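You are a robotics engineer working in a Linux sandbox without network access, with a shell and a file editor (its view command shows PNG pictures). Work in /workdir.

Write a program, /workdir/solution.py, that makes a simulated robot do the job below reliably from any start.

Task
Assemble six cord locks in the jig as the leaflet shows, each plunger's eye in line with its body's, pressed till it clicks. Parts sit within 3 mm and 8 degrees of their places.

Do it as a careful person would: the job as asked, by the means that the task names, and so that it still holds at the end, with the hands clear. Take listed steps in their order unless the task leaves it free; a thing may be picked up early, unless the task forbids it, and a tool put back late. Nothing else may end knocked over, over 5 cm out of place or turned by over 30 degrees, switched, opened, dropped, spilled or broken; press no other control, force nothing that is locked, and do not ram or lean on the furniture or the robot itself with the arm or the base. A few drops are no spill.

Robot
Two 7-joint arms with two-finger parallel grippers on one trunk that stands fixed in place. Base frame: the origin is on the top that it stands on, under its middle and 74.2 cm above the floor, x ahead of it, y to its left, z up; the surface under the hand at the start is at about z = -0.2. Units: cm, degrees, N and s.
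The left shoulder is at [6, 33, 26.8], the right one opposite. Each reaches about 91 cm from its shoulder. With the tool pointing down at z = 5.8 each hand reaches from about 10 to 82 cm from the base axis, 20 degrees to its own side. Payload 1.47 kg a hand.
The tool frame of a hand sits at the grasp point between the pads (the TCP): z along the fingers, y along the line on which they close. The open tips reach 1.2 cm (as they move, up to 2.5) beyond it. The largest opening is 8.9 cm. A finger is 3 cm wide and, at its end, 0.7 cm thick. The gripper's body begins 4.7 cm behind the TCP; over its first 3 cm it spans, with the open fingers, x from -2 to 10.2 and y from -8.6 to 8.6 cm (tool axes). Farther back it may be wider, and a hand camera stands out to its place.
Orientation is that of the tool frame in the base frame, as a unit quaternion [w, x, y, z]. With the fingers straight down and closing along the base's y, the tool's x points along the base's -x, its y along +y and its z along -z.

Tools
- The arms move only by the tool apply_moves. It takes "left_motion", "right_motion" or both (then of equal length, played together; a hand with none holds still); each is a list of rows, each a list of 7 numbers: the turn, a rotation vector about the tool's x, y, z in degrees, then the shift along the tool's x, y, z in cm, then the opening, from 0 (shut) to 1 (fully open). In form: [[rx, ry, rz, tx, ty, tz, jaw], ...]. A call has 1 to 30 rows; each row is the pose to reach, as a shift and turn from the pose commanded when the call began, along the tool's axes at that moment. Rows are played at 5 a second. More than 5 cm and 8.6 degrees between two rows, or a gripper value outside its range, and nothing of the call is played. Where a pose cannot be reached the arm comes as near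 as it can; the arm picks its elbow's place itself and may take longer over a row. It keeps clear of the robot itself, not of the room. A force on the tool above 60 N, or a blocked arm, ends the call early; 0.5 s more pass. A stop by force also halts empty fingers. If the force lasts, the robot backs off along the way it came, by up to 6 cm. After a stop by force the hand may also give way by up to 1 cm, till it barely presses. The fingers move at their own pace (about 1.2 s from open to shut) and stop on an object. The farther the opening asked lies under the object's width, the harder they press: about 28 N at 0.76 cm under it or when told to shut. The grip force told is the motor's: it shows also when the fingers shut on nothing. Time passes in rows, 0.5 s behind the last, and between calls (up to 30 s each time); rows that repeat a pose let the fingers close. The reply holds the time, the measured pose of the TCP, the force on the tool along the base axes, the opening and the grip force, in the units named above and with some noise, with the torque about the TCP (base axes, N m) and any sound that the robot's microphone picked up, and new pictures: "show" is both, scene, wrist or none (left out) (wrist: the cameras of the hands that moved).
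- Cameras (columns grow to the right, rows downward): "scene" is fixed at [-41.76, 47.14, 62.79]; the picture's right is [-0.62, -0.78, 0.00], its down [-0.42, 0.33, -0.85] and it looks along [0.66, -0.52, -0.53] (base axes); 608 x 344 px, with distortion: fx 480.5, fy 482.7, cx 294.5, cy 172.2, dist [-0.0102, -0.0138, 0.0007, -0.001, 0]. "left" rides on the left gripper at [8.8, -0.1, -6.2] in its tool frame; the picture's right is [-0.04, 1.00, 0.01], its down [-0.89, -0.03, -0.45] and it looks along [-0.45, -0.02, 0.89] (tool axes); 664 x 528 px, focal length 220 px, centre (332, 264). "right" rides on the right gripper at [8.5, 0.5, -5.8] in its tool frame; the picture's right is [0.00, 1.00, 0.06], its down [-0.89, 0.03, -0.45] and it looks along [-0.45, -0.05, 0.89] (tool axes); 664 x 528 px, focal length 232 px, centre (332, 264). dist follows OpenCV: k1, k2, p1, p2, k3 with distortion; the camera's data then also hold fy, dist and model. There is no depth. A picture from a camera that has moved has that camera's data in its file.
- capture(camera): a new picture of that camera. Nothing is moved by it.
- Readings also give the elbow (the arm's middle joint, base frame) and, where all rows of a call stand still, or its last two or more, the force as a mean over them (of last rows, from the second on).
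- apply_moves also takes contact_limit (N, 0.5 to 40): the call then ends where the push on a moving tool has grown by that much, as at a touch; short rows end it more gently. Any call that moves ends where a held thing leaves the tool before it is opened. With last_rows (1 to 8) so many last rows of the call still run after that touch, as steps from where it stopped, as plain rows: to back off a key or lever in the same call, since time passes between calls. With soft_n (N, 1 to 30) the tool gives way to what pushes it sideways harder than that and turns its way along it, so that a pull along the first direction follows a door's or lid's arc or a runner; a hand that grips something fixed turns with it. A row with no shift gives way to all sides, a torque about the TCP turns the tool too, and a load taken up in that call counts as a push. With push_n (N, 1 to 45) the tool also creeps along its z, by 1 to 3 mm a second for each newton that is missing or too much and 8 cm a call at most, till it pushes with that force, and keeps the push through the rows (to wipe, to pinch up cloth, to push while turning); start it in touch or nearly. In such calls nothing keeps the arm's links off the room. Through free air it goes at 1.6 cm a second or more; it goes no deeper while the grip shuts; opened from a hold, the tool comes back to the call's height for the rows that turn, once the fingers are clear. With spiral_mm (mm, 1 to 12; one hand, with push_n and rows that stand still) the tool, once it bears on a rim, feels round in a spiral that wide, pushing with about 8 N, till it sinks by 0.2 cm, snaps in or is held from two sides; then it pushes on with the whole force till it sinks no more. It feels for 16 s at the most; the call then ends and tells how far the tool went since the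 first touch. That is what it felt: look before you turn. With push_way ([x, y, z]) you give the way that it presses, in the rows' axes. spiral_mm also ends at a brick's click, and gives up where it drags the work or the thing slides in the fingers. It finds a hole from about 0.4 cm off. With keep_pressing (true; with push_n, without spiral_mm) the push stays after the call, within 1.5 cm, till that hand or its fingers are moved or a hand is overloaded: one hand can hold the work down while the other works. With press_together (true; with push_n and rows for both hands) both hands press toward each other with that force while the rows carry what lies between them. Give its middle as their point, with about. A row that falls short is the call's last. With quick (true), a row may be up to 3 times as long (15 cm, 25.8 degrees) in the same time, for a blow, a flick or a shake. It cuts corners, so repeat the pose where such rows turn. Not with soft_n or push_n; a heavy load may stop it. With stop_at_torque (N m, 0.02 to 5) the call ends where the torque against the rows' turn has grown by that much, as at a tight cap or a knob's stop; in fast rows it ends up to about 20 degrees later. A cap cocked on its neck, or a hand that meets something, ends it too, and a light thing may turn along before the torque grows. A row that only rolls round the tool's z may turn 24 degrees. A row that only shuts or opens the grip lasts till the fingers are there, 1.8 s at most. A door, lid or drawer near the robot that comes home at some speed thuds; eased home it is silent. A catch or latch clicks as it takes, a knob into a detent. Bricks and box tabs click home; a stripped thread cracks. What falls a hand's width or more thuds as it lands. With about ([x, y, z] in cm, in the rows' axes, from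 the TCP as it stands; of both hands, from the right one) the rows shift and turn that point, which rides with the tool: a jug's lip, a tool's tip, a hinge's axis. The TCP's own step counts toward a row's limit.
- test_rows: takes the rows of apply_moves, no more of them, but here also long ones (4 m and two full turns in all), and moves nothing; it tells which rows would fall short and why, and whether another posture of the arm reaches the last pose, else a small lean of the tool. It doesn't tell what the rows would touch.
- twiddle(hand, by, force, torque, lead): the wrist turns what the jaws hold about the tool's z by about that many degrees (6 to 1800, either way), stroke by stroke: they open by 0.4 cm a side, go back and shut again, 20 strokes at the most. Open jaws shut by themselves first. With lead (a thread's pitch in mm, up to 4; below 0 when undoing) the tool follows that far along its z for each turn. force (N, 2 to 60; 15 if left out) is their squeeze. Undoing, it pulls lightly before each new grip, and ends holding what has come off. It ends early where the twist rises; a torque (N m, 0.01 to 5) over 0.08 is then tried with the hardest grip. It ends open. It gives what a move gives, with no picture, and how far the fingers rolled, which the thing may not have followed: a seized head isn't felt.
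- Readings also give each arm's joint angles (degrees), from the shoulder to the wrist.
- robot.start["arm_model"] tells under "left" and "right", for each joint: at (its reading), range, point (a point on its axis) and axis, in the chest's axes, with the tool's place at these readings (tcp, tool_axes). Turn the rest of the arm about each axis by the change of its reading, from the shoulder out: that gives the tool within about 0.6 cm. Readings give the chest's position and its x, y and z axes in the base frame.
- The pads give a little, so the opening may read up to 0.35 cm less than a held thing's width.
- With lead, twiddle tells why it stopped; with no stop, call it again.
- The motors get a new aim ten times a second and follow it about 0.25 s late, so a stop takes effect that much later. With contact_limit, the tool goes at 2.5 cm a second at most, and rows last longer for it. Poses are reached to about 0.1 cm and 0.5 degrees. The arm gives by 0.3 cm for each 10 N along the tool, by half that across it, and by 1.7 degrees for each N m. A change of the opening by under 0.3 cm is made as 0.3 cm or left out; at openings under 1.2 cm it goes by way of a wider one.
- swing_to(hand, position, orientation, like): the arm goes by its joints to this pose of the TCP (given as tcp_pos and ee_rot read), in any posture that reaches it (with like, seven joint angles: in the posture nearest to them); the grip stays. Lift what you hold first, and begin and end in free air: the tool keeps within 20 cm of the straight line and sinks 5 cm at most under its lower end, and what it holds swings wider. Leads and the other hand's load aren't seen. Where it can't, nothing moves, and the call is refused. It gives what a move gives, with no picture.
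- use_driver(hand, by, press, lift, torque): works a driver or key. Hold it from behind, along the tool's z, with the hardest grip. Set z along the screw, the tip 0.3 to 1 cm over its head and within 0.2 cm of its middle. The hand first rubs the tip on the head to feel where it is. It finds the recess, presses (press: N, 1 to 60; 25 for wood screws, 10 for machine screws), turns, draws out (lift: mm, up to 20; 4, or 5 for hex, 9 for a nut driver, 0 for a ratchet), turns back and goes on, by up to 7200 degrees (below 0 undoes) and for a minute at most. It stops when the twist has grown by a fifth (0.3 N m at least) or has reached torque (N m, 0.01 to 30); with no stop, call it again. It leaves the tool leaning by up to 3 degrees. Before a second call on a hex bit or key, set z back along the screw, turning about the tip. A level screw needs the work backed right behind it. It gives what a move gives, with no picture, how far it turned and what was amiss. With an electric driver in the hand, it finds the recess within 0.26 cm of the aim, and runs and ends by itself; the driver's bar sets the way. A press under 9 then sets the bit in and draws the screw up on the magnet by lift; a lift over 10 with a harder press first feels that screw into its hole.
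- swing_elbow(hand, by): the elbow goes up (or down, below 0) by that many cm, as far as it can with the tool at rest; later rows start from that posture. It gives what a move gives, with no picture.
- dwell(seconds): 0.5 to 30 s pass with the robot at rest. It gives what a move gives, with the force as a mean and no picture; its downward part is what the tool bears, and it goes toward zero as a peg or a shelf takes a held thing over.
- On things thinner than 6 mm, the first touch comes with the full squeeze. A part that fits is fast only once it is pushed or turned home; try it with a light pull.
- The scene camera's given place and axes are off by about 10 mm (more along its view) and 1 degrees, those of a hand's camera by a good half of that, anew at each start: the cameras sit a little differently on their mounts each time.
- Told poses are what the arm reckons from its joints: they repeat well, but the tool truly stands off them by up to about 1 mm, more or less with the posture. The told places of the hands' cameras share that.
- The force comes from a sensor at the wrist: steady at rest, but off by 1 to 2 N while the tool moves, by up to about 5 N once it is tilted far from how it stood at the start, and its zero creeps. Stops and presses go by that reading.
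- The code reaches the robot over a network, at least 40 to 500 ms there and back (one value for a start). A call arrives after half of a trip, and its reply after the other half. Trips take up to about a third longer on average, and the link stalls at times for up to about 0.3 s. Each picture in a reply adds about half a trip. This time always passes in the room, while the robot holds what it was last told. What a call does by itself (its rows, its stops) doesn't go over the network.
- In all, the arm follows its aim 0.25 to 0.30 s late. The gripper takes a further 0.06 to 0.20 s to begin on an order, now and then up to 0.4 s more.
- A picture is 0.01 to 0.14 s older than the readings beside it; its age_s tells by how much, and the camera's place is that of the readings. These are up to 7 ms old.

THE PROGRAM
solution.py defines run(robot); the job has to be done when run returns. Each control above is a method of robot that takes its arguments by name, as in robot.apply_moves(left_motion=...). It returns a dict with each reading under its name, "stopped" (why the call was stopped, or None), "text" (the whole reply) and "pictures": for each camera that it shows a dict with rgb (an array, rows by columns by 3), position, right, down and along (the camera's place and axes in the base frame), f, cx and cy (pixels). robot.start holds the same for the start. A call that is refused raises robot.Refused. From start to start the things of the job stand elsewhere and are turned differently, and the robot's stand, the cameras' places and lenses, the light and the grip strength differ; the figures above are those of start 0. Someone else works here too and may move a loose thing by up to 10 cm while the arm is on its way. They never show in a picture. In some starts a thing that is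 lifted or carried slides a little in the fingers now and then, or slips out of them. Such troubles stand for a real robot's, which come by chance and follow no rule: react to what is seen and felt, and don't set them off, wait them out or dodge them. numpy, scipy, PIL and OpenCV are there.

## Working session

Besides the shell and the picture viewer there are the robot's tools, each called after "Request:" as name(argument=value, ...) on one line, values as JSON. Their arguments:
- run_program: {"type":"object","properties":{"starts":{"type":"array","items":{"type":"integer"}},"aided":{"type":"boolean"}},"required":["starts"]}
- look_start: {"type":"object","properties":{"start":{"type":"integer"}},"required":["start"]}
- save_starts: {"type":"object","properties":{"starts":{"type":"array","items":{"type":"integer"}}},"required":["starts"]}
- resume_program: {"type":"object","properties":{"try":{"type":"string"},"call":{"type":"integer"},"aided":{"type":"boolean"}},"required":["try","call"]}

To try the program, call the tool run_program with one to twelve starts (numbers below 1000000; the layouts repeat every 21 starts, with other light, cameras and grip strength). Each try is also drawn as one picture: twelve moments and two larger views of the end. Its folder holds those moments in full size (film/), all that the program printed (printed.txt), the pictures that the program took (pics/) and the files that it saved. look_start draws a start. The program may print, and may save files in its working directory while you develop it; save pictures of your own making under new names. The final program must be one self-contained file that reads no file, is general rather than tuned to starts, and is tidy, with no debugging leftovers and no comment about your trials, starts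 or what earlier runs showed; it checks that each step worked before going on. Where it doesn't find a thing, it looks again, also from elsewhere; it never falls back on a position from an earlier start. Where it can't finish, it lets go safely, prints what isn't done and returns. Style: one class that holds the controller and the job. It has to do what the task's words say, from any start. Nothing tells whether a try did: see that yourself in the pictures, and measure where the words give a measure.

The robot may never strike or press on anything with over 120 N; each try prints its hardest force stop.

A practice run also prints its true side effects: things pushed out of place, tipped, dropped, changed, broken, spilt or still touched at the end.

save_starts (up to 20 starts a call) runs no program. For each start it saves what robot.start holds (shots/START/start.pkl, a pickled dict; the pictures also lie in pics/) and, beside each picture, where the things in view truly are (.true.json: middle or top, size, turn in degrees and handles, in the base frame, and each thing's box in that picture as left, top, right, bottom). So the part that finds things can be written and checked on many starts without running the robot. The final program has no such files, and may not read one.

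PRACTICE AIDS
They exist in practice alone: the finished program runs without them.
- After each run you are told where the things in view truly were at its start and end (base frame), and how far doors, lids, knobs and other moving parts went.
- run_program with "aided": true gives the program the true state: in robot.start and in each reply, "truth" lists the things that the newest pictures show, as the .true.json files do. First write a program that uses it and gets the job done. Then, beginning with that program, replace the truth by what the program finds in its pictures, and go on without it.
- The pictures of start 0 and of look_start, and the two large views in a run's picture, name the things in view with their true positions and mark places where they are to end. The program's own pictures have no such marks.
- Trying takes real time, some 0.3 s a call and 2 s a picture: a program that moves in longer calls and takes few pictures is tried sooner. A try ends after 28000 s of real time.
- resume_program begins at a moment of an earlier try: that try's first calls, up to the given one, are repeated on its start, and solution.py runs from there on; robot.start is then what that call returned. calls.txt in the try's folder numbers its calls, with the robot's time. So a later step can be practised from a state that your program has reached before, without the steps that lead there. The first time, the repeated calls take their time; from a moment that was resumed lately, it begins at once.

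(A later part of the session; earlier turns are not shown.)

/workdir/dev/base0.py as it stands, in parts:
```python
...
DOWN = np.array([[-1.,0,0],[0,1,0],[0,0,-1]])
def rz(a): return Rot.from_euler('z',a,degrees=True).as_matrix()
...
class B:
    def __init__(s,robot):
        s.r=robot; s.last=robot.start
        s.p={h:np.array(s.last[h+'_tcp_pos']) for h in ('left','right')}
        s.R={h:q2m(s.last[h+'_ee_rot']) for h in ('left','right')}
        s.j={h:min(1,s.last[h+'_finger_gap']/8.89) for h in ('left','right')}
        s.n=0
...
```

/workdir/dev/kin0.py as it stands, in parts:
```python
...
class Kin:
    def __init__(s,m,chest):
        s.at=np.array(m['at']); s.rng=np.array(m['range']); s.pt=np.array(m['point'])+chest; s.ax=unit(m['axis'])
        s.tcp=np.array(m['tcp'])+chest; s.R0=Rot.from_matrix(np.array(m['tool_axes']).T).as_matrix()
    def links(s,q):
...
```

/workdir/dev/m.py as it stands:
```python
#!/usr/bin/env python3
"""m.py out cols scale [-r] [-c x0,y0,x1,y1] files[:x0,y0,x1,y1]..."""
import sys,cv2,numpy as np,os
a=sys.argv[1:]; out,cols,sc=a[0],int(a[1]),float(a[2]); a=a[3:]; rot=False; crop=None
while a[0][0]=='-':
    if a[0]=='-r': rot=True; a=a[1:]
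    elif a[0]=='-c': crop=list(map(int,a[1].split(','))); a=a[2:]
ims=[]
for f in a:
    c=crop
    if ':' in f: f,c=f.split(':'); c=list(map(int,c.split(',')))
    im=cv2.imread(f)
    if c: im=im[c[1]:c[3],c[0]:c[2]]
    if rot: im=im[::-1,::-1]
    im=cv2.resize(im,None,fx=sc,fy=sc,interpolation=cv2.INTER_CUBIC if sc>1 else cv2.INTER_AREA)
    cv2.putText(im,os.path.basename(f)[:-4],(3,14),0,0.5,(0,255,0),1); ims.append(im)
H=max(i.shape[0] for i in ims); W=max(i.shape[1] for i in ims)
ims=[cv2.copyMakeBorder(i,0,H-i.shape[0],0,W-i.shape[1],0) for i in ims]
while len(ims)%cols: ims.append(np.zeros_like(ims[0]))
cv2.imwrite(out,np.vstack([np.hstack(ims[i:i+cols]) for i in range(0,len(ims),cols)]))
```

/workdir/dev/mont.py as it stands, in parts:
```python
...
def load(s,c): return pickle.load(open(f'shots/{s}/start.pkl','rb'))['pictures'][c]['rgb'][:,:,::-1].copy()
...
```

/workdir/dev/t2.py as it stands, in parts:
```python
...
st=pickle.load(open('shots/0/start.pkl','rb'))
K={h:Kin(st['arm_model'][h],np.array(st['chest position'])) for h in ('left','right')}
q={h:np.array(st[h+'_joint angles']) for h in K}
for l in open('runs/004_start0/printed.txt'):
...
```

```bash
cd /workdir; R=runs/005_start0; grep -v '^left_\|^right_\|^chest' $R/printed.txt | head -32 | cut -c1-330; ls $R/pics/*.png; dev/m.py pics/a.png 4 0.75 -r $(ls $R/pics/0[1-9]*_right.png)  $(ls $R/pics/0[1-9]*_left.png)
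```

```text
go right [ 25. -30.  12.] err [-0.04  0.08 -0.04] [0. 0. 0.] gap 8.89 F [-0.2, -0.2, 0.0] q [37.2, -64.8, -33.9, 175.7, -32.9, 68.4, -145.3] None t 2.3
go right [ 25.  -30.    3.5] err [ 0.   -0.02  0.06] [0.11 0.23 0.  ] gap 8.89 F [-0.2, 0.0, 0.0] q [55.6, -67.5, -75.7, 178.0, -74.8, 68.2, -126.5] None t 3.9
go right [ 25.  -30.    3.2] err [-0.05  0.04  0.03] [0.11 0.   0.  ] gap 8.89 F [-0.3, 0.1, -0.2] q [55.9, -66.8, -76.7, 178.2, -76.0, 67.3, -126.1] None t 5.5
go right [ 25.  -30.    0.2] err [0.04 0.   0.79] [ 0.11  0.   -0.11] gap 8.89 F [0.2, 0.2, 0.2] q [60.0, -61.9, -85.4, 177.3, -84.1, 62.2, -123.1] stopped in row 24 (right hand): the force on the tool changed by as much as was asked; the commanded pose now lies on the row's line, as far along as the tool got t 11.2
 [25.04, -30.0, 0.99] real 5.460688591003418
go right [ 25.  -30.    3.2] err [-0.05  0.05  0.01] [0.11 0.   0.  ] gap 5.02 F [0.0, -0.3, 0.0] q [55.6, -65.7, -76.4, 178.3, -75.7, 66.2, -126.3] None t 12.8
go right [ 25.  -30.    0.2] err [-0.1   0.    1.87] [0.11 0.   0.  ] gap 5.02 F [0.2, 0.1, 0.5] q [57.2, -63.1, -80.6, 178.1, -79.7, 63.5, -125.0] stopped in row 14 (right hand): the force on the tool changed by as much as was asked; the commanded pose now lies on the row's line, as far along as the tool got t 16.2
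 [24.9, -30.0, 2.07] real 8.05607795715332
go right [ 25.  -30.    3.2] err [ 0.04 -0.05 -0.04] [-0.34 -0.34  0.  ] gap 3.0 F [-0.3, 0.0, 0.1] q [54.6, -65.4, -76.6, 178.4, -75.9, 65.4, -127.1] None t 17.8
go right [ 25.  -30.    0.2] err [0.08 0.   2.09] [-0.23 -0.34  0.  ] gap 3.0 F [0.3, -0.1, 0.3] q [56.4, -63.1, -79.8, 178.1, -79.0, 63.1, -125.7] stopped in row 11 (right hand): the force on the tool changed by as much as was asked; the commanded pose now lies on the row's line, as far along as the tool got t 20.8
 [25.08, -30.0, 2.29] real 10.359252214431763
go right [ 25.  -30.    3.2] err [-0.08  0.02  0.03] [-0.23  0.34 -0.11] gap 1.67 F [0.3, 0.1, 0.1] q [55.4, -64.9, -76.0, 178.0, -74.7, 65.5, -126.9] None t 22.4
go right [ 25.  -30.    0.2] err [-0.04  0.    2.12] [-0.23  0.34 -0.11] gap 1.67 F [0.3, 0.5, 0.3] q [56.9, -62.6, -79.4, 177.8, -77.9, 63.1, -125.8] stopped in row 11 (right hand): the force on the tool changed by as much as was asked; the commanded pose now lies on the row's line, as far along as the tool got t 25.4
 [24.96, -30.0, 2.32] real 12.837443590164185
go right [ 25.  -30.    3.2] err [-0.02 -0.04 -0.04] [0.11 0.   0.46] gap 0.0 F [0.0, 0.4, -0.3] q [55.1, -64.3, -75.8, 178.3, -75.1, 64.8, -126.2] None t 27.0
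go right [ 25.  -30.    0.2] err [ 0.04 -0.02  2.01] [0.11 0.   0.46] gap 0.0 F [0.0, 0.0, 0.2] q [57.0, -61.8, -79.5, 177.9, -78.5, 62.3, -124.8] stopped in row 12 (right hand): the force on the tool changed by as much as was asked; the commanded pose now lies on the row's line, as far along as the tool got t 30.1
time_s: 30.1
right joints allow a turn about the tool's z of: [230.0, -50.0]
stopped in row 12 (right hand): the force on the tool changed by as much as was asked; the commanded pose now lies on the row's line, as far along as the tool got [25.04, -30.02, 2.21] real 15.326102495193481
go right [ 25. -30.  15.] err [-0.11  0.08 -0.01] [ 0.11 -0.11 -0.11] gap 5.17 F [0.2, 0.0, -0.3] q [57.0, -79.9, -44.1, 169.7, -43.4, 87.3, -130.2] None t 31.6
right hand would fall short: row 9 (row 9: the arm would meet the robot's body; short by 4.0 cm and 0.0 degrees; no clear posture reaches the last pose from here)
swing left [28, 14, 12] [  72.   -30.5  -33.3  160.4  -22.    47.9 -122.4] [70.7, -30.1, -31.8, 160.5, -21.2, 47.7, -122.8] [27.97, 14.0, 11.99] 33.7 None real 17.638869524002075
time_s: 33.7
swing right [28, -8, 22] [  86.7 -106.5  -81.9  168.3  -70.1   54.8 -198. ] [90.4, -34.3, -77.3, 148.3, -140.7, -33.0, -110.6] [28.0, -8.04, 22.05] 37.1 None real 19.347386360168457
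go left [28. 14. 12.] err [-0.01 -0.01  0.01] [-0.11 -0.11  0.  ] gap 8.89 F [0.3, 0.2, 0.1] q [70.8, -30.1, -31.8, 160.5, -21.1, 47.8, -122.9] None t 38.1
go left [28. 14. 12.] err [-0.01 -0.01  0.  ] [-0.11 -0.11  0.  ] gap 3.0 F [0.2, 0.2, 0.2] q [70.8, -30.1, -31.8, 160.5, -21.1, 47.8, -122.9] None t 40.6
go left [28. 14. 12.] err [-0.01 -0.01  0.  ] [-0.11 -0.11  0.  ] gap 1.22 F [0.1, 0.4, 0.1] q [70.8, -30.1, -31.8, 160.5, -21.1, 47.8, -122.9] None t 42.7
swing left [28, 14, 12] [ 54.2 -26.9 -14.4 161.1  -9.1  45.4 -42.3] [52.8, -26.8, -12.7, 161.1, -8.2, 45.4, -42.8] [28.0, 13.96, 12.0] 46.0 None real 26.15624737739563
go left [28. 14. 12.] err [ 0.01 -0.03  0.01] [ 0.16 -0.    0.08] gap 1.22 F [0.0, 0.3, 0.0] q [52.8, -26.8, -12.8, 161.1, -8.2, 45.3, -42.9] None t 47.0
go left [28. 14. 12.] err [ 0.01 -0.03  0.  ] [ 0.16 -0.    0.08] gap 3.0 F [0.2, 0.2, 0.2] q [52.8, -26.8, -12.8, 161.1, -8.2, 45.3, -42.9] None t 48.9
go left [28. 14. 12.] err [ 0.   -0.03  0.  ] [ 0.16 -0.    0.08] gap 8.89 F [0.1, 0.2, 0.1] q [52.8, -26.8, -12.8, 161.1, -8.2, 45.3, -42.9] None t 51.0
swing left [28, 14, 12] [ 38.5 -26.2   2.5 161.2   1.6  45.   29.6] [37.4, -26.2, 3.7, 161.1, 2.2, 45.1, 29.1] [28.02, 14.02, 11.99] 53.8 None real 31.315240144729614
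runs/005_start0/pics/000_left.png
runs/005_start0/pics/000_right.png
runs/005_start0/pics/000_scene.png
runs/005_start0/pics/024_right.png
runs/005_start0/pics/025_left.png
runs/005_start0/pics/027_right.png
runs/005_start0/pics/028_left.png
runs/005_start0/pics/031_right.png
runs/005_start0/pics/032_left.png
runs/005_start0/pics/035_right.png
runs/005_start0/pics/038_right.png
runs/005_start0/pics/040_right.png
runs/005_start0/pics/042_right.png
runs/005_start0/pics/045_right.png
```

View /workdir/pics/a.png

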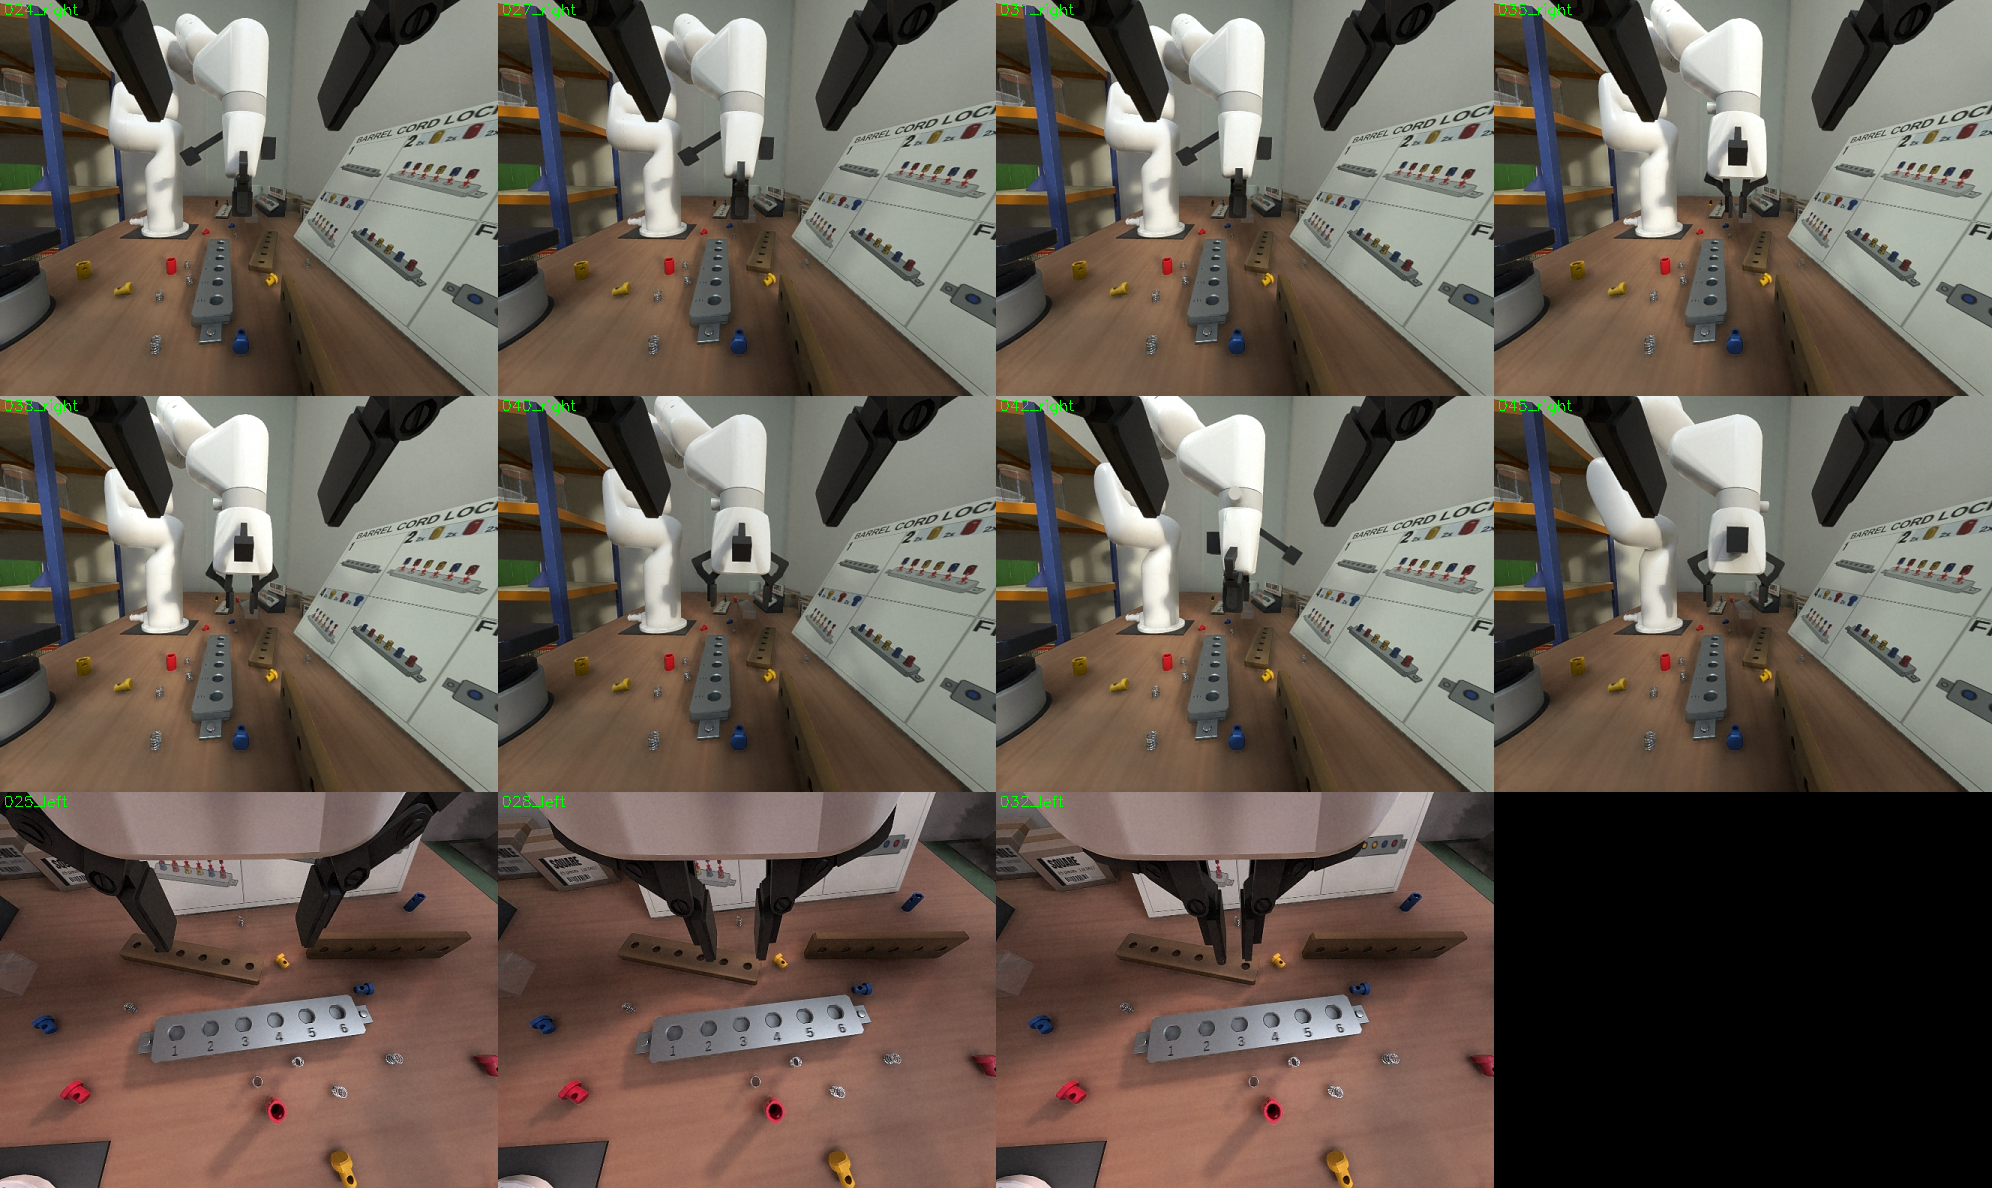

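```bash
cd /workdir && cat > dev/t3.py <<'E'
exec(open('dev/base0.py').read())
import cv2
R='runs/005_start0/'
ims=[]
for n,yaw,ax in ((5,0,0),(7,90,1),(8,90,1),(9,90,1)):
    c=pickle.load(open(R+f'shot_{n}.pkl','rb'))['pictures']['right']
    T=rz(yaw)@DOWN; S=20
    a,z=np.meshgrid(np.arange(-12*S,12*S)/S,np.arange(-32*S,4*S)/S)
    P=np.array([28,14,12])+a[...,None]*T[:,ax]+z[...,None]*T[:,2]-c['position']
    d=P@c['along']; u=c['f']*(P@c['right'])/d+c['cx']; v=c['f']*(P@c['down'])/d+c['cy']
    im=cv2.remap(c['rgb'][:,:,::-1].copy(),u.astype('f4'),v.astype('f4'),cv2.INTER_CUBIC)
    im=(255*(im/255.)**0.6).astype('u1')
    for k in range(-12,12,2):
        for m in range(-32,4,2): cv2.circle(im,((k+12)*S,(m+32)*S),2 if (k%10==0 and m%10==0) else 1,(0,0,255) if k==0 or m%10==0 else (0,255,0),-1)
    ims.append(im)
cv2.imwrite('pics/a.png',np.hstack(ims))
E
python3 dev/t3.py
```

```text
(no output)
```

View /workdir/pics/a.png

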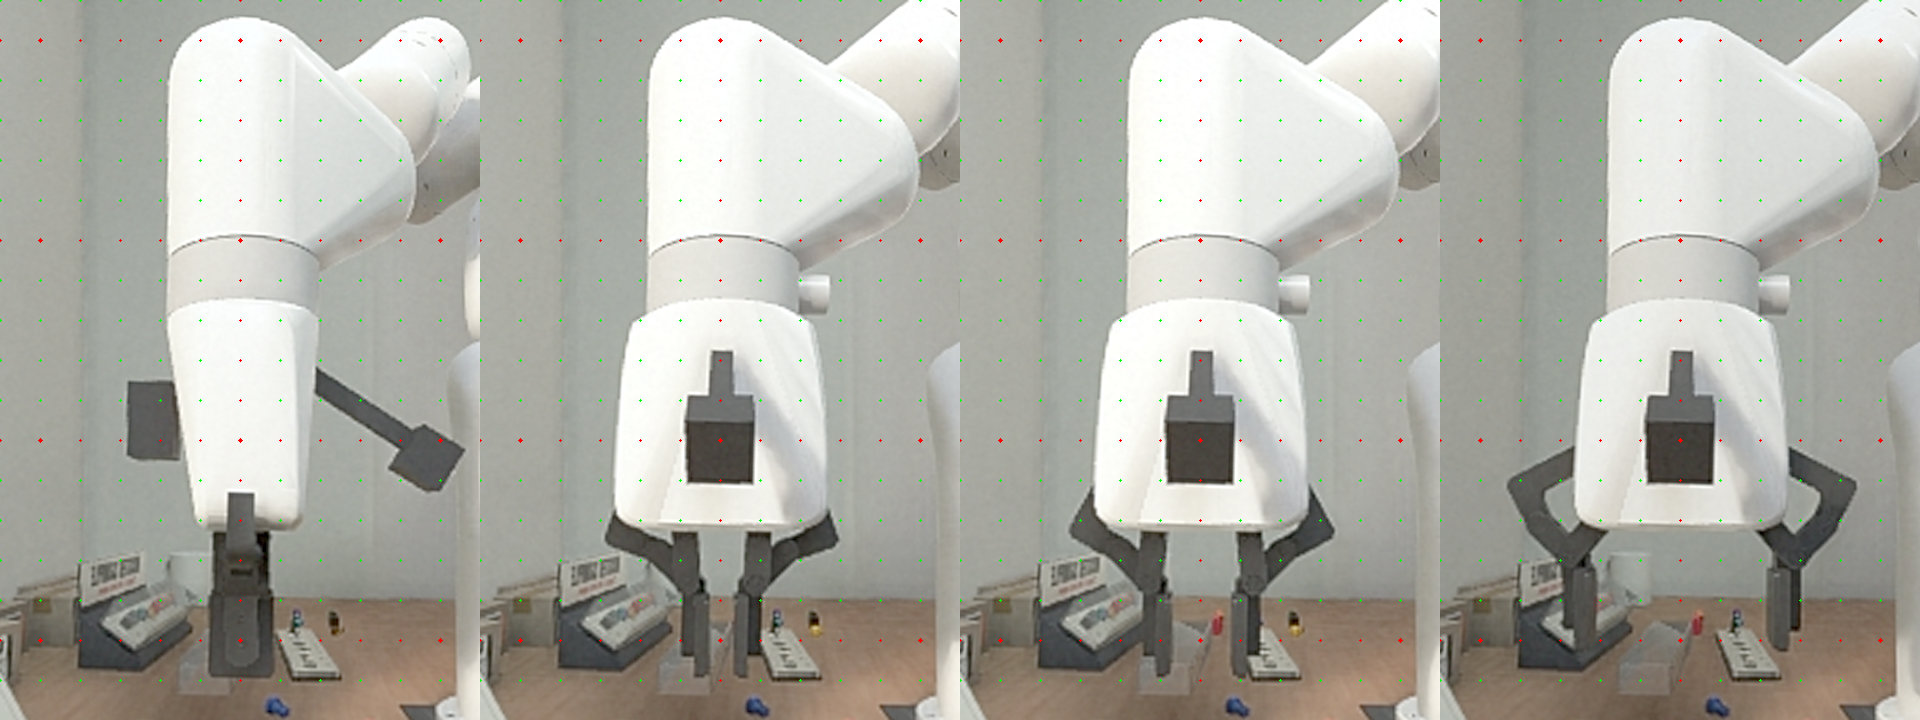

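```bash
cd /workdir && mkdir -p src && cat > src/00_head.py <<'E'
"""Assemble six barrel cord locks in their jig, as the leaflet shows.

Units are cm, degrees and N. A pose is a 4 x 4 matrix in the base frame.
"""
import itertools
from types import SimpleNamespace as Record

import cv2
import numpy as np
from scipy import ndimage
from scipy.optimize import least_squares
from scipy.spatial.transform import Rotation

X, Y, Z = np.eye(3)
HANDS = ("left", "right")
POINTING_DOWN = np.diag([-1.0, 1.0, -1.0])

# The gripper: its widest gap, and how far the tips reach past the TCP at a gap.
WIDEST = 8.89
TIP_REACH = ([0.0, 1.0, 1.7, 3.0, 5.0, 7.0, 8.89], [2.45, 2.5, 2.52, 2.5, 2.28, 1.85, 1.2])

# Balls that cover an arm: link, middle (from the shoulder, joints at zero), radius.
ARM_BALLS = np.array([
    [0, 0, 0, -25, 6.3], [0, 0, 0, -18, 5], [0, 0, 0, -12, 5], [0, 0, 0, -6, 5.3],
    [1, 0, 0, 0, 5.5], [2, 0, 7, 0, 5.2], [2, 0, 8, 6, 4], [2, 0, 5, 12, 5], [2, 0, 0, 16, 5],
    [3, 0, 0, 22, 5], [3, 5.3, 0, 29.3, 5.2], [4, 5.3, -6, 29.3, 5], [4, 1, -7, 36, 4],
    [4, -2.5, -3, 41, 4.7], [4, -2.5, 0, 45, 4.5], [5, -2.5, 0, 50, 4.2], [5, -2.5, -3.5, 54, 4],
    [5, -2.5, -7, 58, 3.3], [5, -2.5, -6, 63.5, 4.2], [6, -2.5, 0, 63.5, 4],
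    [6, -10.1, 0, 61.5, 4], [6, -9.5, 0, 66, 4.3]])

# Balls that cover the gripper's body: middle in the tool frame, radius.
PALM_BALLS = np.array([
    [0, 0, -17.5, 4.2], [0, 1.8, -13, 3.8], [0, -1.8, -13, 3.8], [0, 2.4, -9.5, 3.2],
    [0, -2.4, -9.5, 3.2], [0, 3, -6.8, 2.5], [0, -3, -6.8, 2.5], [0, 0, -6.8, 2.5],
    [-4.3, 0, -9.7, 2.2], [-4.3, 0, -11.3, 2.2], [5.5, 0, -11, 1.3]])

E
cat > src/05_util.py <<'E'

def unit(v):
    v = np.asarray(v, float)
    return v / np.maximum(np.linalg.norm(v, axis=-1, keepdims=True), 1e-12)


def turn(axis, degrees):
    """The rotation matrix about an axis; a stack of them for an array of angles."""
    return Rotation.from_rotvec(np.radians(degrees)[..., None] * unit(axis)).as_matrix()


def turn_vector(matrix):
    return Rotation.from_matrix(matrix).as_rotvec(degrees=True)


def angle_about(axis, a, b):
    """The angle that takes a to b about an axis."""
    a, b = (v - axis * np.sum(v * axis, -1, keepdims=True) for v in (a, b))
    return np.degrees(np.arctan2(np.sum(np.cross(a, b) * axis, -1), np.sum(a * b, -1)))


def wrap(degrees, period=360.0):
    return (degrees + period / 2) % period - period / 2


def pose_of(position=(0, 0, 0), rotation=np.eye(3)):
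    shape = np.broadcast_shapes(np.shape(position)[:-1], np.shape(rotation)[:-2])
    pose = np.zeros(shape + (4, 4))
    pose[..., :3, :3], pose[..., :3, 3], pose[..., 3, 3] = rotation, position, 1
    return pose


def small_pose(six):
    """The pose for a shift and a rotation vector."""
    return pose_of(six[:3], Rotation.from_rotvec(six[3:], degrees=True).as_matrix())


def raised(pose, by):
    return pose_of(Z * by) @ pose


def placed(pose, points):
    """Points of a frame (or a stack of frames) in its parent's coordinates."""
    return points @ np.swapaxes(pose[..., :3, :3], -1, -2) + pose[..., None, :3, 3]


def box(pose, half, rounding=0.0):
    return Record(pose=pose, half=np.array(half, float), rounding=rounding)


def box_distance(points, solid):
    """Signed distance from a box whose upright edges are rounded."""
    d = np.abs((points - solid.pose[:3, 3]) @ solid.pose[:3, :3]) - solid.half
    a, b = d[..., 0] + solid.rounding, d[..., 1] + solid.rounding
    flat = np.hypot(np.maximum(a, 0), np.maximum(b, 0)) + np.minimum(np.maximum(a, b), 0)
    a, b = flat - solid.rounding, d[..., 2]
    return np.hypot(np.maximum(a, 0), np.maximum(b, 0)) + np.minimum(np.maximum(a, b), 0)


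def clearance(points, radii, solids):
    """The least gap between balls (last but one axis) and any of the boxes."""
    gaps = [(box_distance(points, solid) - radii).min(-1) for solid in solids]
    return np.min(gaps, axis=0) if gaps else np.full(points.shape[:-2], 99.0)

E
cat > src/10_init.py <<'E'

class CordLockJob:
    """The controller of both arms, their eyes, and the job itself."""

    def __init__(self, robot):
        self.robot = robot
        self.reply = robot.start
        self.arms = {hand: self.describe_arm(hand) for hand in HANDS}
        self.table = 0.0
        self.scale = 1.0
        self.jig = None
        self.leaflet = None
        self.racks = []
        self.parts = []
        self.views = []
        self.trunk = [box(pose_of([0, 0, 4]), [5.4, 5.4, 4], 5.4),
                      box(pose_of([-1.3, 0, 9.2]), [10, 2.8, 1.4]),
                      box(pose_of([-11, 0, 47], turn(Y, -18)), [2.2, 2.2, 39], 2.2)]

E
cat > src/20_kin.py <<'E'
    # ------------------------------------------------------------ kinematics

    def describe_arm(self, hand):
        """The arm's geometry with all joints at zero, and its present state."""
        start = self.robot.start
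        model, chest = start["arm_model"][hand], np.array(start["chest position"])
        tool = pose_of(chest + model["tcp"],
                       Rotation.from_matrix(np.transpose(model["tool_axes"])).as_matrix())
        arm = Record(hand=hand, limits=np.array(model["range"]), axes=unit(model["axis"]),
                     points=chest + model["point"], gap=start[hand + "_finger_gap"], load=None)
        links = self.links(arm, -np.array(model["at"]))[1:]
        arm.axes = np.round(np.einsum("nij,nj->ni", links[:, :3, :3], arm.axes))
        arm.points = placed(links, arm.points[:, None])[:, 0]
        arm.tool = links[-1] @ tool
        arm.aim = self.tool_pose(arm)
        arm.mount = np.linalg.inv(arm.aim) @ self.told_camera(start["pictures"][hand])
        arm.mount_error = np.eye(4)
        return arm

    def other(self, arm):
        return self.arms["left" if arm.hand == "right" else "right"]

    def joints(self, arm):
        return np.array(self.reply[arm.hand + "_joint angles"])

    def tool_pose(self, arm):
        quaternion = np.roll(self.reply[arm.hand + "_ee_rot"], -1)
        return pose_of(self.reply[arm.hand + "_tcp_pos"], Rotation.from_quat(quaternion).as_matrix())

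    @staticmethod
    def links(arm, joints):
        """How far the foot and each link have moved from where they are at zero."""
        frames = [np.broadcast_to(np.eye(4), joints.shape[:-1] + (4, 4))]
        for i in range(7):
            rotation = turn(arm.axes[i], joints[..., i])
            frames.append(frames[-1] @ pose_of(arm.points[i] - rotation @ arm.points[i], rotation))
        return np.stack(frames, -3)

    def forward(self, arm, joints):
        return self.links(arm, joints)[..., 7, :, :] @ arm.tool

    def follow(self, arm, joints, pose):
        """The joints that reach a nearby pose with the least change; None if there are none."""
        for _ in range(30):
            links = self.links(arm, joints)[1:]
            tool = links[-1] @ arm.tool
            error = np.r_[(pose[:3, 3] - tool[:3, 3]) / 30,
                          np.radians(turn_vector(pose[:3, :3] @ tool[:3, :3].T))]
            if np.abs(error).max() < 1e-3:
                return joints
            axes = np.einsum("nij,nj->ni", links[:, :3, :3], arm.axes)
            levers = tool[:3, 3] - placed(links, arm.points[:, None])[:, 0]
            rates = np.c_[np.cross(axes, levers) / 30, axes]
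            step = np.degrees(rates @ np.linalg.solve(rates.T @ rates + 1e-4 * np.eye(6), error))
            joints = joints + step * min(1, 12 / np.abs(step).max())
        return None

    @staticmethod
    def inverse(arm, pose):
        """All postures that reach a pose, in closed form for a sweep of the last joint."""
        shoulder, elbow, wrist = arm.points[[0, 3, 4]]
        sense, upper, fore = arm.axes[0, 2], elbow - shoulder, wrist - elbow
        last = np.arange(-172.0, 173.0, 4.0)
        hand = pose[:3, :3] @ arm.tool[:3, :3].T @ turn(Z, -sense * last)
        span = pose[:3, 3] - hand @ (arm.tool[:3, 3] - wrist) - shoulder
        cosine = ((np.sum(span ** 2, 1) - upper @ upper - fore @ fore)
                  / (2 * np.linalg.norm(upper) * np.linalg.norm(fore)))
        bend = np.degrees(np.arccos(np.clip(cosine, -1, 1))) + angle_about(Y, fore, upper)
        bent = turn(Y, bend)
        folded, line = unit(upper + bent @ fore), unit(span)
        side = unit(np.cross(Z, line))
        aligned = (np.stack([line, side, np.cross(line, side)], -1)
                   @ np.stack([folded, Y + 0 * folded, np.cross(folded, Y)], -2))
        fifth, sixth = aligned @ bent @ Z, hand @ Y
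        along5, along6 = np.sum(fifth * line, 1), np.sum(sixth * line, 1)
        square = -along5 * along6 / np.sqrt((1 - along5 ** 2) * (1 - along6 ** 2) + 1e-12)
        valid = (np.abs(cosine) < 0.97) & (np.abs(square) < 1)
        found = []
        for sign in (1, -1):
            swivel = (angle_about(line, fifth, sixth)
                      + sign * np.degrees(np.arccos(np.clip(square, -1, 1))))
            r = turn(line, swivel) @ aligned
            w = np.swapaxes(r @ bent, 1, 2) @ hand
            for lean in (1, -1):
                angles = np.degrees([
                    sense * np.arctan2(lean * r[:, 1, 2], lean * r[:, 0, 2]),
                    lean * np.arccos(np.clip(r[:, 2, 2], -1, 1)),
                    sense * np.arctan2(lean * r[:, 2, 1], -lean * r[:, 2, 0]), np.radians(bend),
                    sense * np.arctan2(-w[:, 0, 1], w[:, 1, 1]),
                    np.arctan2(-w[:, 2, 0], w[:, 2, 2]), np.radians(last)])
                found.append(angles.T[valid])
        found = np.concatenate(found)
        return found[np.all((found > arm.limits[:, 0] + 3) & (found < arm.limits[:, 1] - 3), 1)]

    @staticmethod
    def tip_reach(gap):
        return np.interp(gap, *TIP_REACH)

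    def finger_points(self, gap):
        """Points over the last 3 cm of both fingers, in the tool frame."""
        blade = itertools.product(np.linspace(-1.5, 1.5, 7), (0, 0.7), (0, 0.6, 1.2, 2, 3))
        rib = itertools.product((-0.8, 0, 0.8), (1.35,), (1.2, 2, 3))
        one = np.array([*blade, *rib]) * [1, 1, -1] + [0, gap / 2, self.tip_reach(gap)]
        return np.r_[one, one * [1, -1, 1]]

    def hand_balls(self, arm, gap, fingers=True):
        """Balls that cover the gripper and its camera, with or without the finger ends."""
        one = [[0, 4.2, -7.1, 1.3], [0, 2.7, -5.9, 1.2], [0, 1.1, -4.6, 1.6]]
        if fingers:
            one += [[x, 0.5, z, 0.9] for x in (-0.9, 0.9) for z in (-0.6, -1.9, -3.2)]
        one = np.array(one) + [0, gap / 2, self.tip_reach(gap), 0]
        camera = np.r_[arm.mount[:3, 3] - 1.8 * arm.mount[:3, 2], 2.6]
        balls = np.r_[PALM_BALLS, [camera], one, one * [1, -1, 1, 1]]
        if fingers and arm.load is not None:
            balls = np.r_[balls, [np.r_[arm.load[:3, 3], 1.4]]]
        return balls

    def arm_balls(self, arm, joints):
        """Middles and radii of the balls on the arm, followed by those on its hand."""
        links, hand = self.links(arm, joints), self.hand_balls(arm, arm.gap)
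        middles = placed(links[..., ARM_BALLS[:, 0].astype(int), :, :],
                         (ARM_BALLS[:, 1:4] + arm.points[0])[:, None])[..., 0, :]
        return (np.concatenate([middles, placed(links[..., 7, :, :] @ arm.tool, hand[:, :3])], -2),
                np.r_[ARM_BALLS[:, 4], hand[:, 3]])

    def gaps(self, arm, joints, other_joints=None):
        """For each posture: the gap to the robot itself, of the links to the room, of the hand."""
        middles, radii = self.arm_balls(arm, joints)
        other, count = self.other(arm), len(ARM_BALLS)
        theirs, their_radii = self.arm_balls(
            other, self.joints(other) if other_joints is None else other_joints)

        def between(mine, far, far_radii):
            apart = np.linalg.norm(middles[:, mine, None] - far[..., None, :, :], axis=-1)
            return (apart - radii[mine, None] - far_radii).min((1, 2))

        own = np.min([between(slice(16, None), middles[:, :10], radii[:10]),
                      between(slice(count + 1, None), middles[:, 10:18], radii[10:18]) + 1.5,
                      between(slice(5, None), theirs, their_radii),
                      clearance(middles[:, 5:], radii[5:], self.trunk)], axis=0)
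        room = self.furniture()
        return (own, clearance(middles[:, 5:count], radii[5:count], room),
                clearance(middles[:, count:], radii[count:], room + self.part_boxes()))

    def strain(self, arm, joints, other_joints=None):
        """How awkward each posture is; infinite where it is not allowed."""
        own, room, _ = self.gaps(arm, joints, other_joints)
        margin = np.minimum(joints - arm.limits[:, 0], arm.limits[:, 1] - joints)
        wanted = np.array([60, 30, 60, 12, 40, 30, 30])
        elbow = placed(self.links(arm, joints)[:, 3], arm.points[3:4])[:, 0]
        cost = (4 * np.sum(np.maximum(0, 1 - margin / wanted) ** 2, 1)
                + ((57 - elbow[:, 2]) / 20) ** 2 + (joints[:, 4] / 150) ** 2
                + (np.maximum(0, 5 - own) / 2) ** 2 + (np.maximum(0, 7 - room) / 3) ** 2)
        allowed = (own > 0.6) & (room > 2.5) & (margin.min(1) > 2.5) & (elbow[:, 2] > 26)
        return np.where(allowed, cost, np.inf)

    def postures(self, arm, pose):
        """Allowed postures for a pose while the other arm is parked, with their strain."""
        joints = self.inverse(arm, pose)
        if not len(joints):
            return joints, np.zeros(0)
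        cost = self.strain(arm, joints, self.parking(self.other(arm)))
        return joints[np.isfinite(cost)], cost[np.isfinite(cost)]

    def least_strain(self, arm, pose):
        return self.postures(arm, pose)[1].min(initial=np.inf)

    @staticmethod
    def upright(arm, heading, last):
        """A compact posture with the tool high up and pointing down."""
        return np.array([arm.axes[0, 2] * heading, -42, 0, 130, 0, 92, last], float)

    def parking(self, arm):
        """The posture in which an idle arm faces away from the work."""
        work = (self.jig.pose[:3, 3] if self.jig else 30 * X) - arm.points[0]
        away = np.degrees(np.arctan2(work[1], work[0])) + 90 * np.sign(arm.points[0, 1])
        return self.upright(arm, away, self.joints(arm)[6])

E
cat > src/30_move.py <<'E'
    # ---------------------------------------------------------------- motion

    @staticmethod
    def line(start, end, step=4.5, spin=None):
        """Poses along a straight way; spin is the turn about the vertical taken on it."""
        turned = end[:3, :3] @ start[:3, :3].T
        if spin is None:
            spin = np.degrees(np.arctan2(turned[1, 0] - turned[0, 1], turned[0, 0] + turned[1, 1]))
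        rest, shift = turn_vector(turn(Z, -spin) @ turned), end[:3, 3] - start[:3, 3]
        count = int(max(np.linalg.norm(shift) / step, np.hypot(spin, np.linalg.norm(rest)) / 8)) + 1
        share = np.arange(1, count + 1) / count
        tilts = Rotation.from_rotvec(np.outer(share, rest), degrees=True).as_matrix()
        return list(pose_of(start[:3, 3] + np.outer(share, shift),
                            turn(Z, share * spin) @ tilts @ start[:3, :3]))

    @staticmethod
    def rows(arm, poses):
        steps = np.linalg.inv(arm.aim) @ np.array(poses)
        opening = np.full(len(steps), np.clip(arm.gap / WIDEST, 0, 1))
        return {arm.hand + "_motion":
                np.c_[turn_vector(steps[:, :3, :3]), steps[:, :3, 3], opening].tolist()}

    def arrived(self, arm, goal):
        """Note where the arm is now aimed, and tell whether that is the goal."""
        tool = self.tool_pose(arm)
        there = (not self.reply["stopped"] and np.linalg.norm(tool[:3, 3] - goal[:3, 3]) < 0.5
                 and np.linalg.norm(turn_vector(tool[:3, :3].T @ goal[:3, :3])) < 3)
        arm.aim = goal if there else tool
        return there

    def play(self, arm, poses, **options):
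        """Take the tool through the poses; False if it was stopped or fell short."""
        for first in range(0, len(poses), 30):
            chunk = poses[first:first + 30]
            self.reply = self.robot.apply_moves(**self.rows(arm, chunk), **options)
            if not self.arrived(arm, chunk[-1]):
                return False
        return True

    def slide(self, arm, goal, step=4.5, **options):
        return self.play(arm, self.line(arm.aim, goal, step), **options)

    def set_gap(self, arm, gap):
        arm.gap = gap
        self.play(arm, [arm.aim] * 2)
        return self.reply[arm.hand + "_finger_gap"]

    def way_is_free(self, arm, joints):
        """Whether a run of postures keeps its distance, or at least what its ends have."""
        fading = np.linalg.norm(self.forward(arm, joints)[:, None, :3, 3]
                                - self.forward(arm, joints[[0, -1]])[:, :3, 3], axis=-1)
        for gap, wanted in zip(self.gaps(arm, joints), (2.0, 3.5, 1.8)):
            if np.any(gap < np.minimum(wanted, (gap[[0, -1]] - 0.3 + 0.1 * fading).min(1))):
                return False
        return bool(np.all((joints[1:] > arm.limits[:, 0] + 2) & (joints[1:] < arm.limits[:, 1] - 2)))

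    def swing_is_free(self, arm, start, end):
        joints = np.linspace(start, end, int(np.abs(end - start)[:6].max() / 3) + 12)
        way = self.forward(arm, joints)[:, :3, 3]
        chord = way[-1] - way[0]
        share = np.clip((way - way[0]) @ chord / max(chord @ chord, 1e-6), 0, 1)
        return (np.linalg.norm(way - way[0] - np.outer(share, chord), axis=1).max() < 18
                and way[:, 2].min() > min(way[0, 2], way[-1, 2]) - 4 and self.way_is_free(arm, joints))

    def route(self, arm, goal):
        """The shortest chain of free swings to a posture, or None."""
        start = self.joints(arm)
        stops = [start, goal]
        for joints in (start, (start + goal) / 2, goal):
            tool = self.forward(arm, joints)
            out = tool[:3, 3] - arm.points[0]
            stops += [self.follow(arm, joints, raised(tool, by)) for by in (5, 12, 22)]
            stops.append(self.upright(arm, np.degrees(np.arctan2(out[1], out[0])), joints[6]))
        stops = [joints for joints in stops if joints is not None]
        length = np.array([[np.linalg.norm(a - b) + 40 for b in stops] for a in stops])
        chains = [(0, *via, 1) for count in range(4)
                  for via in itertools.permutations(range(2, len(stops)), count)]
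        free = {}
        for chain in sorted(chains, key=lambda c: length[c[:-1], c[1:]].sum()):
            legs = list(zip(chain, chain[1:]))
            if not all(free.get(leg, True) for leg in legs):
                continue
            for a, b in legs:
                if (a, b) not in free:
                    free[a, b] = self.swing_is_free(arm, stops[a], stops[b])
                if not free[a, b]:
                    break
            else:
                return [stops[i] for i in chain[1:]]
        return None

    def swing(self, arm, goal, pose=None):
        """Go to a posture by the joints; False if there is no free way."""
        stops = self.route(arm, goal)
        for joints in stops or []:
            target = pose if pose is not None and joints is goal else self.forward(arm, joints)
            try:
                self.reply = self.robot.swing_to(
                    hand=arm.hand, position=target[:3, 3].tolist(), like=joints.tolist(),
                    orientation=np.roll(Rotation.from_matrix(target[:3, :3]).as_quat(), 1).tolist())
            except self.robot.Refused:
                return False
            if not self.arrived(arm, target):
                return False
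        return stops is not None

    def park(self, arm):
        goal = self.parking(arm)
        return np.abs(self.joints(arm) - goal).max() < 8 or self.swing(arm, goal)

    def straight_way(self, arm, goal, tolerated):
        """Poses that lead level with the higher end to the goal, if the arm can follow them."""
        height = max(arm.aim[2, 3], goal[2, 3])
        begin, end = (raised(pose, height - pose[2, 3]) for pose in (arm.aim, goal))
        spin = angle_about(Z, arm.aim[:3, 1], goal[:3, 1])
        for level, by in itertools.product((False, True), (spin, spin - 360 * np.sign(spin))):
            if abs(by) > 230:
                continue
            poses = (self.line(arm.aim, begin) + self.line(begin, end, spin=by) + self.line(end, goal)
                     if level else self.line(arm.aim, goal, spin=by))
            joints = [self.joints(arm)]
            for pose in poses:
                joints.append(self.follow(arm, joints[-1], pose))
                if joints[-1] is None:
                    break
            else:
                joints = np.array(joints)
                if self.strain(arm, joints[-1:])[0] < tolerated and self.way_is_free(arm, joints):
                    return poses
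        return None

    def travel(self, arm, goal):
        """Bring the tool through free air to a pose, with the other arm out of the way."""
        joints, cost = self.postures(arm, goal)
        if not len(joints) or not self.park(self.other(arm)):
            return False
        poses = self.straight_way(arm, goal, cost.min() + 1.0)
        if poses and self.play(arm, poses):
            return True
        for _ in range(4):
            best = np.argmin(cost + np.linalg.norm(joints - self.joints(arm), axis=1) / 300)
            if not np.isfinite(cost[best]):
                break
            if self.swing(arm, joints[best].copy(), goal):
                return True
            cost[np.abs(joints - joints[best]).max(1) < 20] = np.inf
        return False

E
cat > dev/stub1.py <<'E'
    @staticmethod
    def told_camera(picture):
        axes = np.transpose([picture["right"], picture["down"], picture["along"]])
        return pose_of(picture["position"], Rotation.from_matrix(axes).as_matrix())
    def furniture(self):
        return [box(pose_of([0,0,self.table-50]),[300,300,50]), box(pose_of([54,0,12],turn(Y,35)),[2,100,16])]
    def part_boxes(self): return []
E
cat src/00_head.py src/05_util.py src/10_init.py src/20_kin.py src/30_move.py dev/stub1.py > dev/tmp_mod.py
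cat > dev/t4.py <<'E'
import sys,pickle,time; sys.path.insert(0,'dev')
from tmp_mod import *
np.set_printoptions(precision=2,suppress=True,linewidth=150)
ims=[]
for s in (1,11,15,8):
    st=pickle.load(open(f'shots/{s}/start.pkl','rb')); J=CordLockJob(Record(start=st)); c=st['pictures']['scene']
    im=cv2.resize(c['rgb'][:,:,::-1].copy(),None,fx=1.5,fy=1.5)
    for h,a in J.arms.items():
        m,r=J.arm_balls(a,J.joints(a))
        for p,rr in zip(m,r):
            d=p-c['position']; z=d@c['along']
            if z>5: cv2.circle(im,(int(1.5*(c['f']*(d@c['right'])/z+c['cx'])),int(1.5*(c['fy']*(d@c['down'])/z+c['cy']))),int(1.5*c['f']*rr/z),(0,0,255),1)
    ims.append(im)
cv2.imwrite('pics/a.png',np.vstack([np.hstack(ims[:2]),np.hstack(ims[2:])]))
for h,a in J.arms.items():
    t=time.time(); q=J.inverse(a,a.aim); print(len(q),np.abs(J.forward(a,q)-a.aim).max(),time.time()-t)
    t=time.time(); q,c=J.postures(a,a.aim); print(time.time()-t,q[np.argmin(c)],c.min(),J.joints(a),J.strain(a,J.joints(a)[None]),J.gaps(a,J.joints(a)[None]))
    print(J.forward(a,J.parking(a)))
for p in ([2.6,9.6],[1,-7.9],[1.4,-20.6],[.8,-17.2],[10.5,.7],[10.5,-23.3],[5.8,-7.9],[18,30.5],[15.9,-29.4],[17.4,-50.7],[20.9,-38.3]):
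    print(p)
    for h,a in J.arms.items():
        a.gap=2.6
        print('  ',h,np.array([J.least_strain(a,pose_of([*p,4],turn(Z,y)@POINTING_DOWN)) for y in range(0,360,30)]))
E
python3 dev/t4.py
```

```text
72 0.012870770991561642 0.0015385150909423828
0.02008199691772461 [ -37.56    7.95   70.88  108.28   -8.04   69.29 -144.  ] 0.00796860854054681 [  18.4    2.8   11.8  108.4   -0.6   68.8 -149.6] [0.1] (array([14.43]), array([21.58]), array([8.59]))
[[-0.4  -0.92  0.   26.9 ]
 [-0.92  0.4  -0.   48.2 ]
 [ 0.   -0.   -1.   36.34]
 [ 0.    0.    0.    1.  ]]
107 0.011051180712627229 0.0010211467742919922
0.02187943458557129 [  67.71  -33.69  -38.03  121.64  -20.05   86.45 -144.  ] 0.04907691865065854 [  64.3  -32.3  -36.   121.8  -18.4   85.7 -145.7] [0.04] (array([12.4]), array([21.59]), array([20.09]))
[[ -0.34   0.94  -0.    26.91]
 [  0.94   0.34   0.   -48.21]
 [  0.    -0.    -1.    36.34]
 [  0.     0.     0.     1.  ]]
[2.6, 9.6]
   left [ inf  inf  inf  inf  inf  inf  inf 5.23 3.45 3.42  inf  inf]
   right [ inf  inf  inf  inf  inf  inf  inf 4.86 3.08 3.04  inf  inf]
[1, -7.9]
   left [inf inf inf inf inf inf inf inf inf inf inf inf]
   right [inf inf inf inf inf inf inf inf inf inf inf inf]
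[1.4, -20.6]
   left [inf inf inf inf inf inf inf inf inf inf inf inf]
   right [4.23 4.93 2.7   inf  inf 5.67 4.24 5.08 4.29 4.05 4.48 2.88]
[0.8, -17.2]
   left [inf inf inf inf inf inf inf inf inf inf inf inf]
   right [3.19 3.19 2.99 5.6   inf 3.17 2.99 3.   3.53 5.36 3.82 3.  ]
[10.5, 0.7]
   left [inf inf inf inf inf inf inf inf inf inf inf inf]
   right [inf inf inf inf inf inf inf inf inf inf inf inf]
[10.5, -23.3]
   left [inf inf inf inf inf inf inf inf inf inf inf inf]
   right [ inf  inf  inf  inf 7.04  inf  inf  inf  inf  inf 8.39  inf]
[5.8, -7.9]
   left [ inf  inf  inf 4.05 3.86  inf  inf  inf  inf  inf  inf  inf]
   right [ inf  inf  inf 4.16 3.93  inf  inf  inf  inf  inf  inf  inf]
[18, 30.5]
   left [ inf  inf 5.53 6.11 3.11 5.22 5.6  3.54 5.83 6.12 3.11  inf]
   right [ inf 4.58 4.77 5.6  2.2  4.31 4.68 2.31 4.61 5.2  2.2   inf]
[15.9, -29.4]
   left [inf inf inf inf inf inf inf inf inf inf inf inf]
   right [ inf  inf  inf  inf  inf 7.02  inf  inf  inf  inf  inf 7.02]
[17.4, -50.7]
   left [inf inf inf inf inf inf inf inf inf inf inf inf]
   right [0.75 0.75 0.75 0.75 0.75 0.75 0.75 0.75 0.75 0.75 1.21 0.75]
[20.9, -38.3]
   left [inf inf inf inf inf inf inf inf inf inf inf inf]
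   right [ inf 0.8  0.94 0.83 0.77 0.84 0.79 0.76 0.94 0.82 1.41  inf]
```

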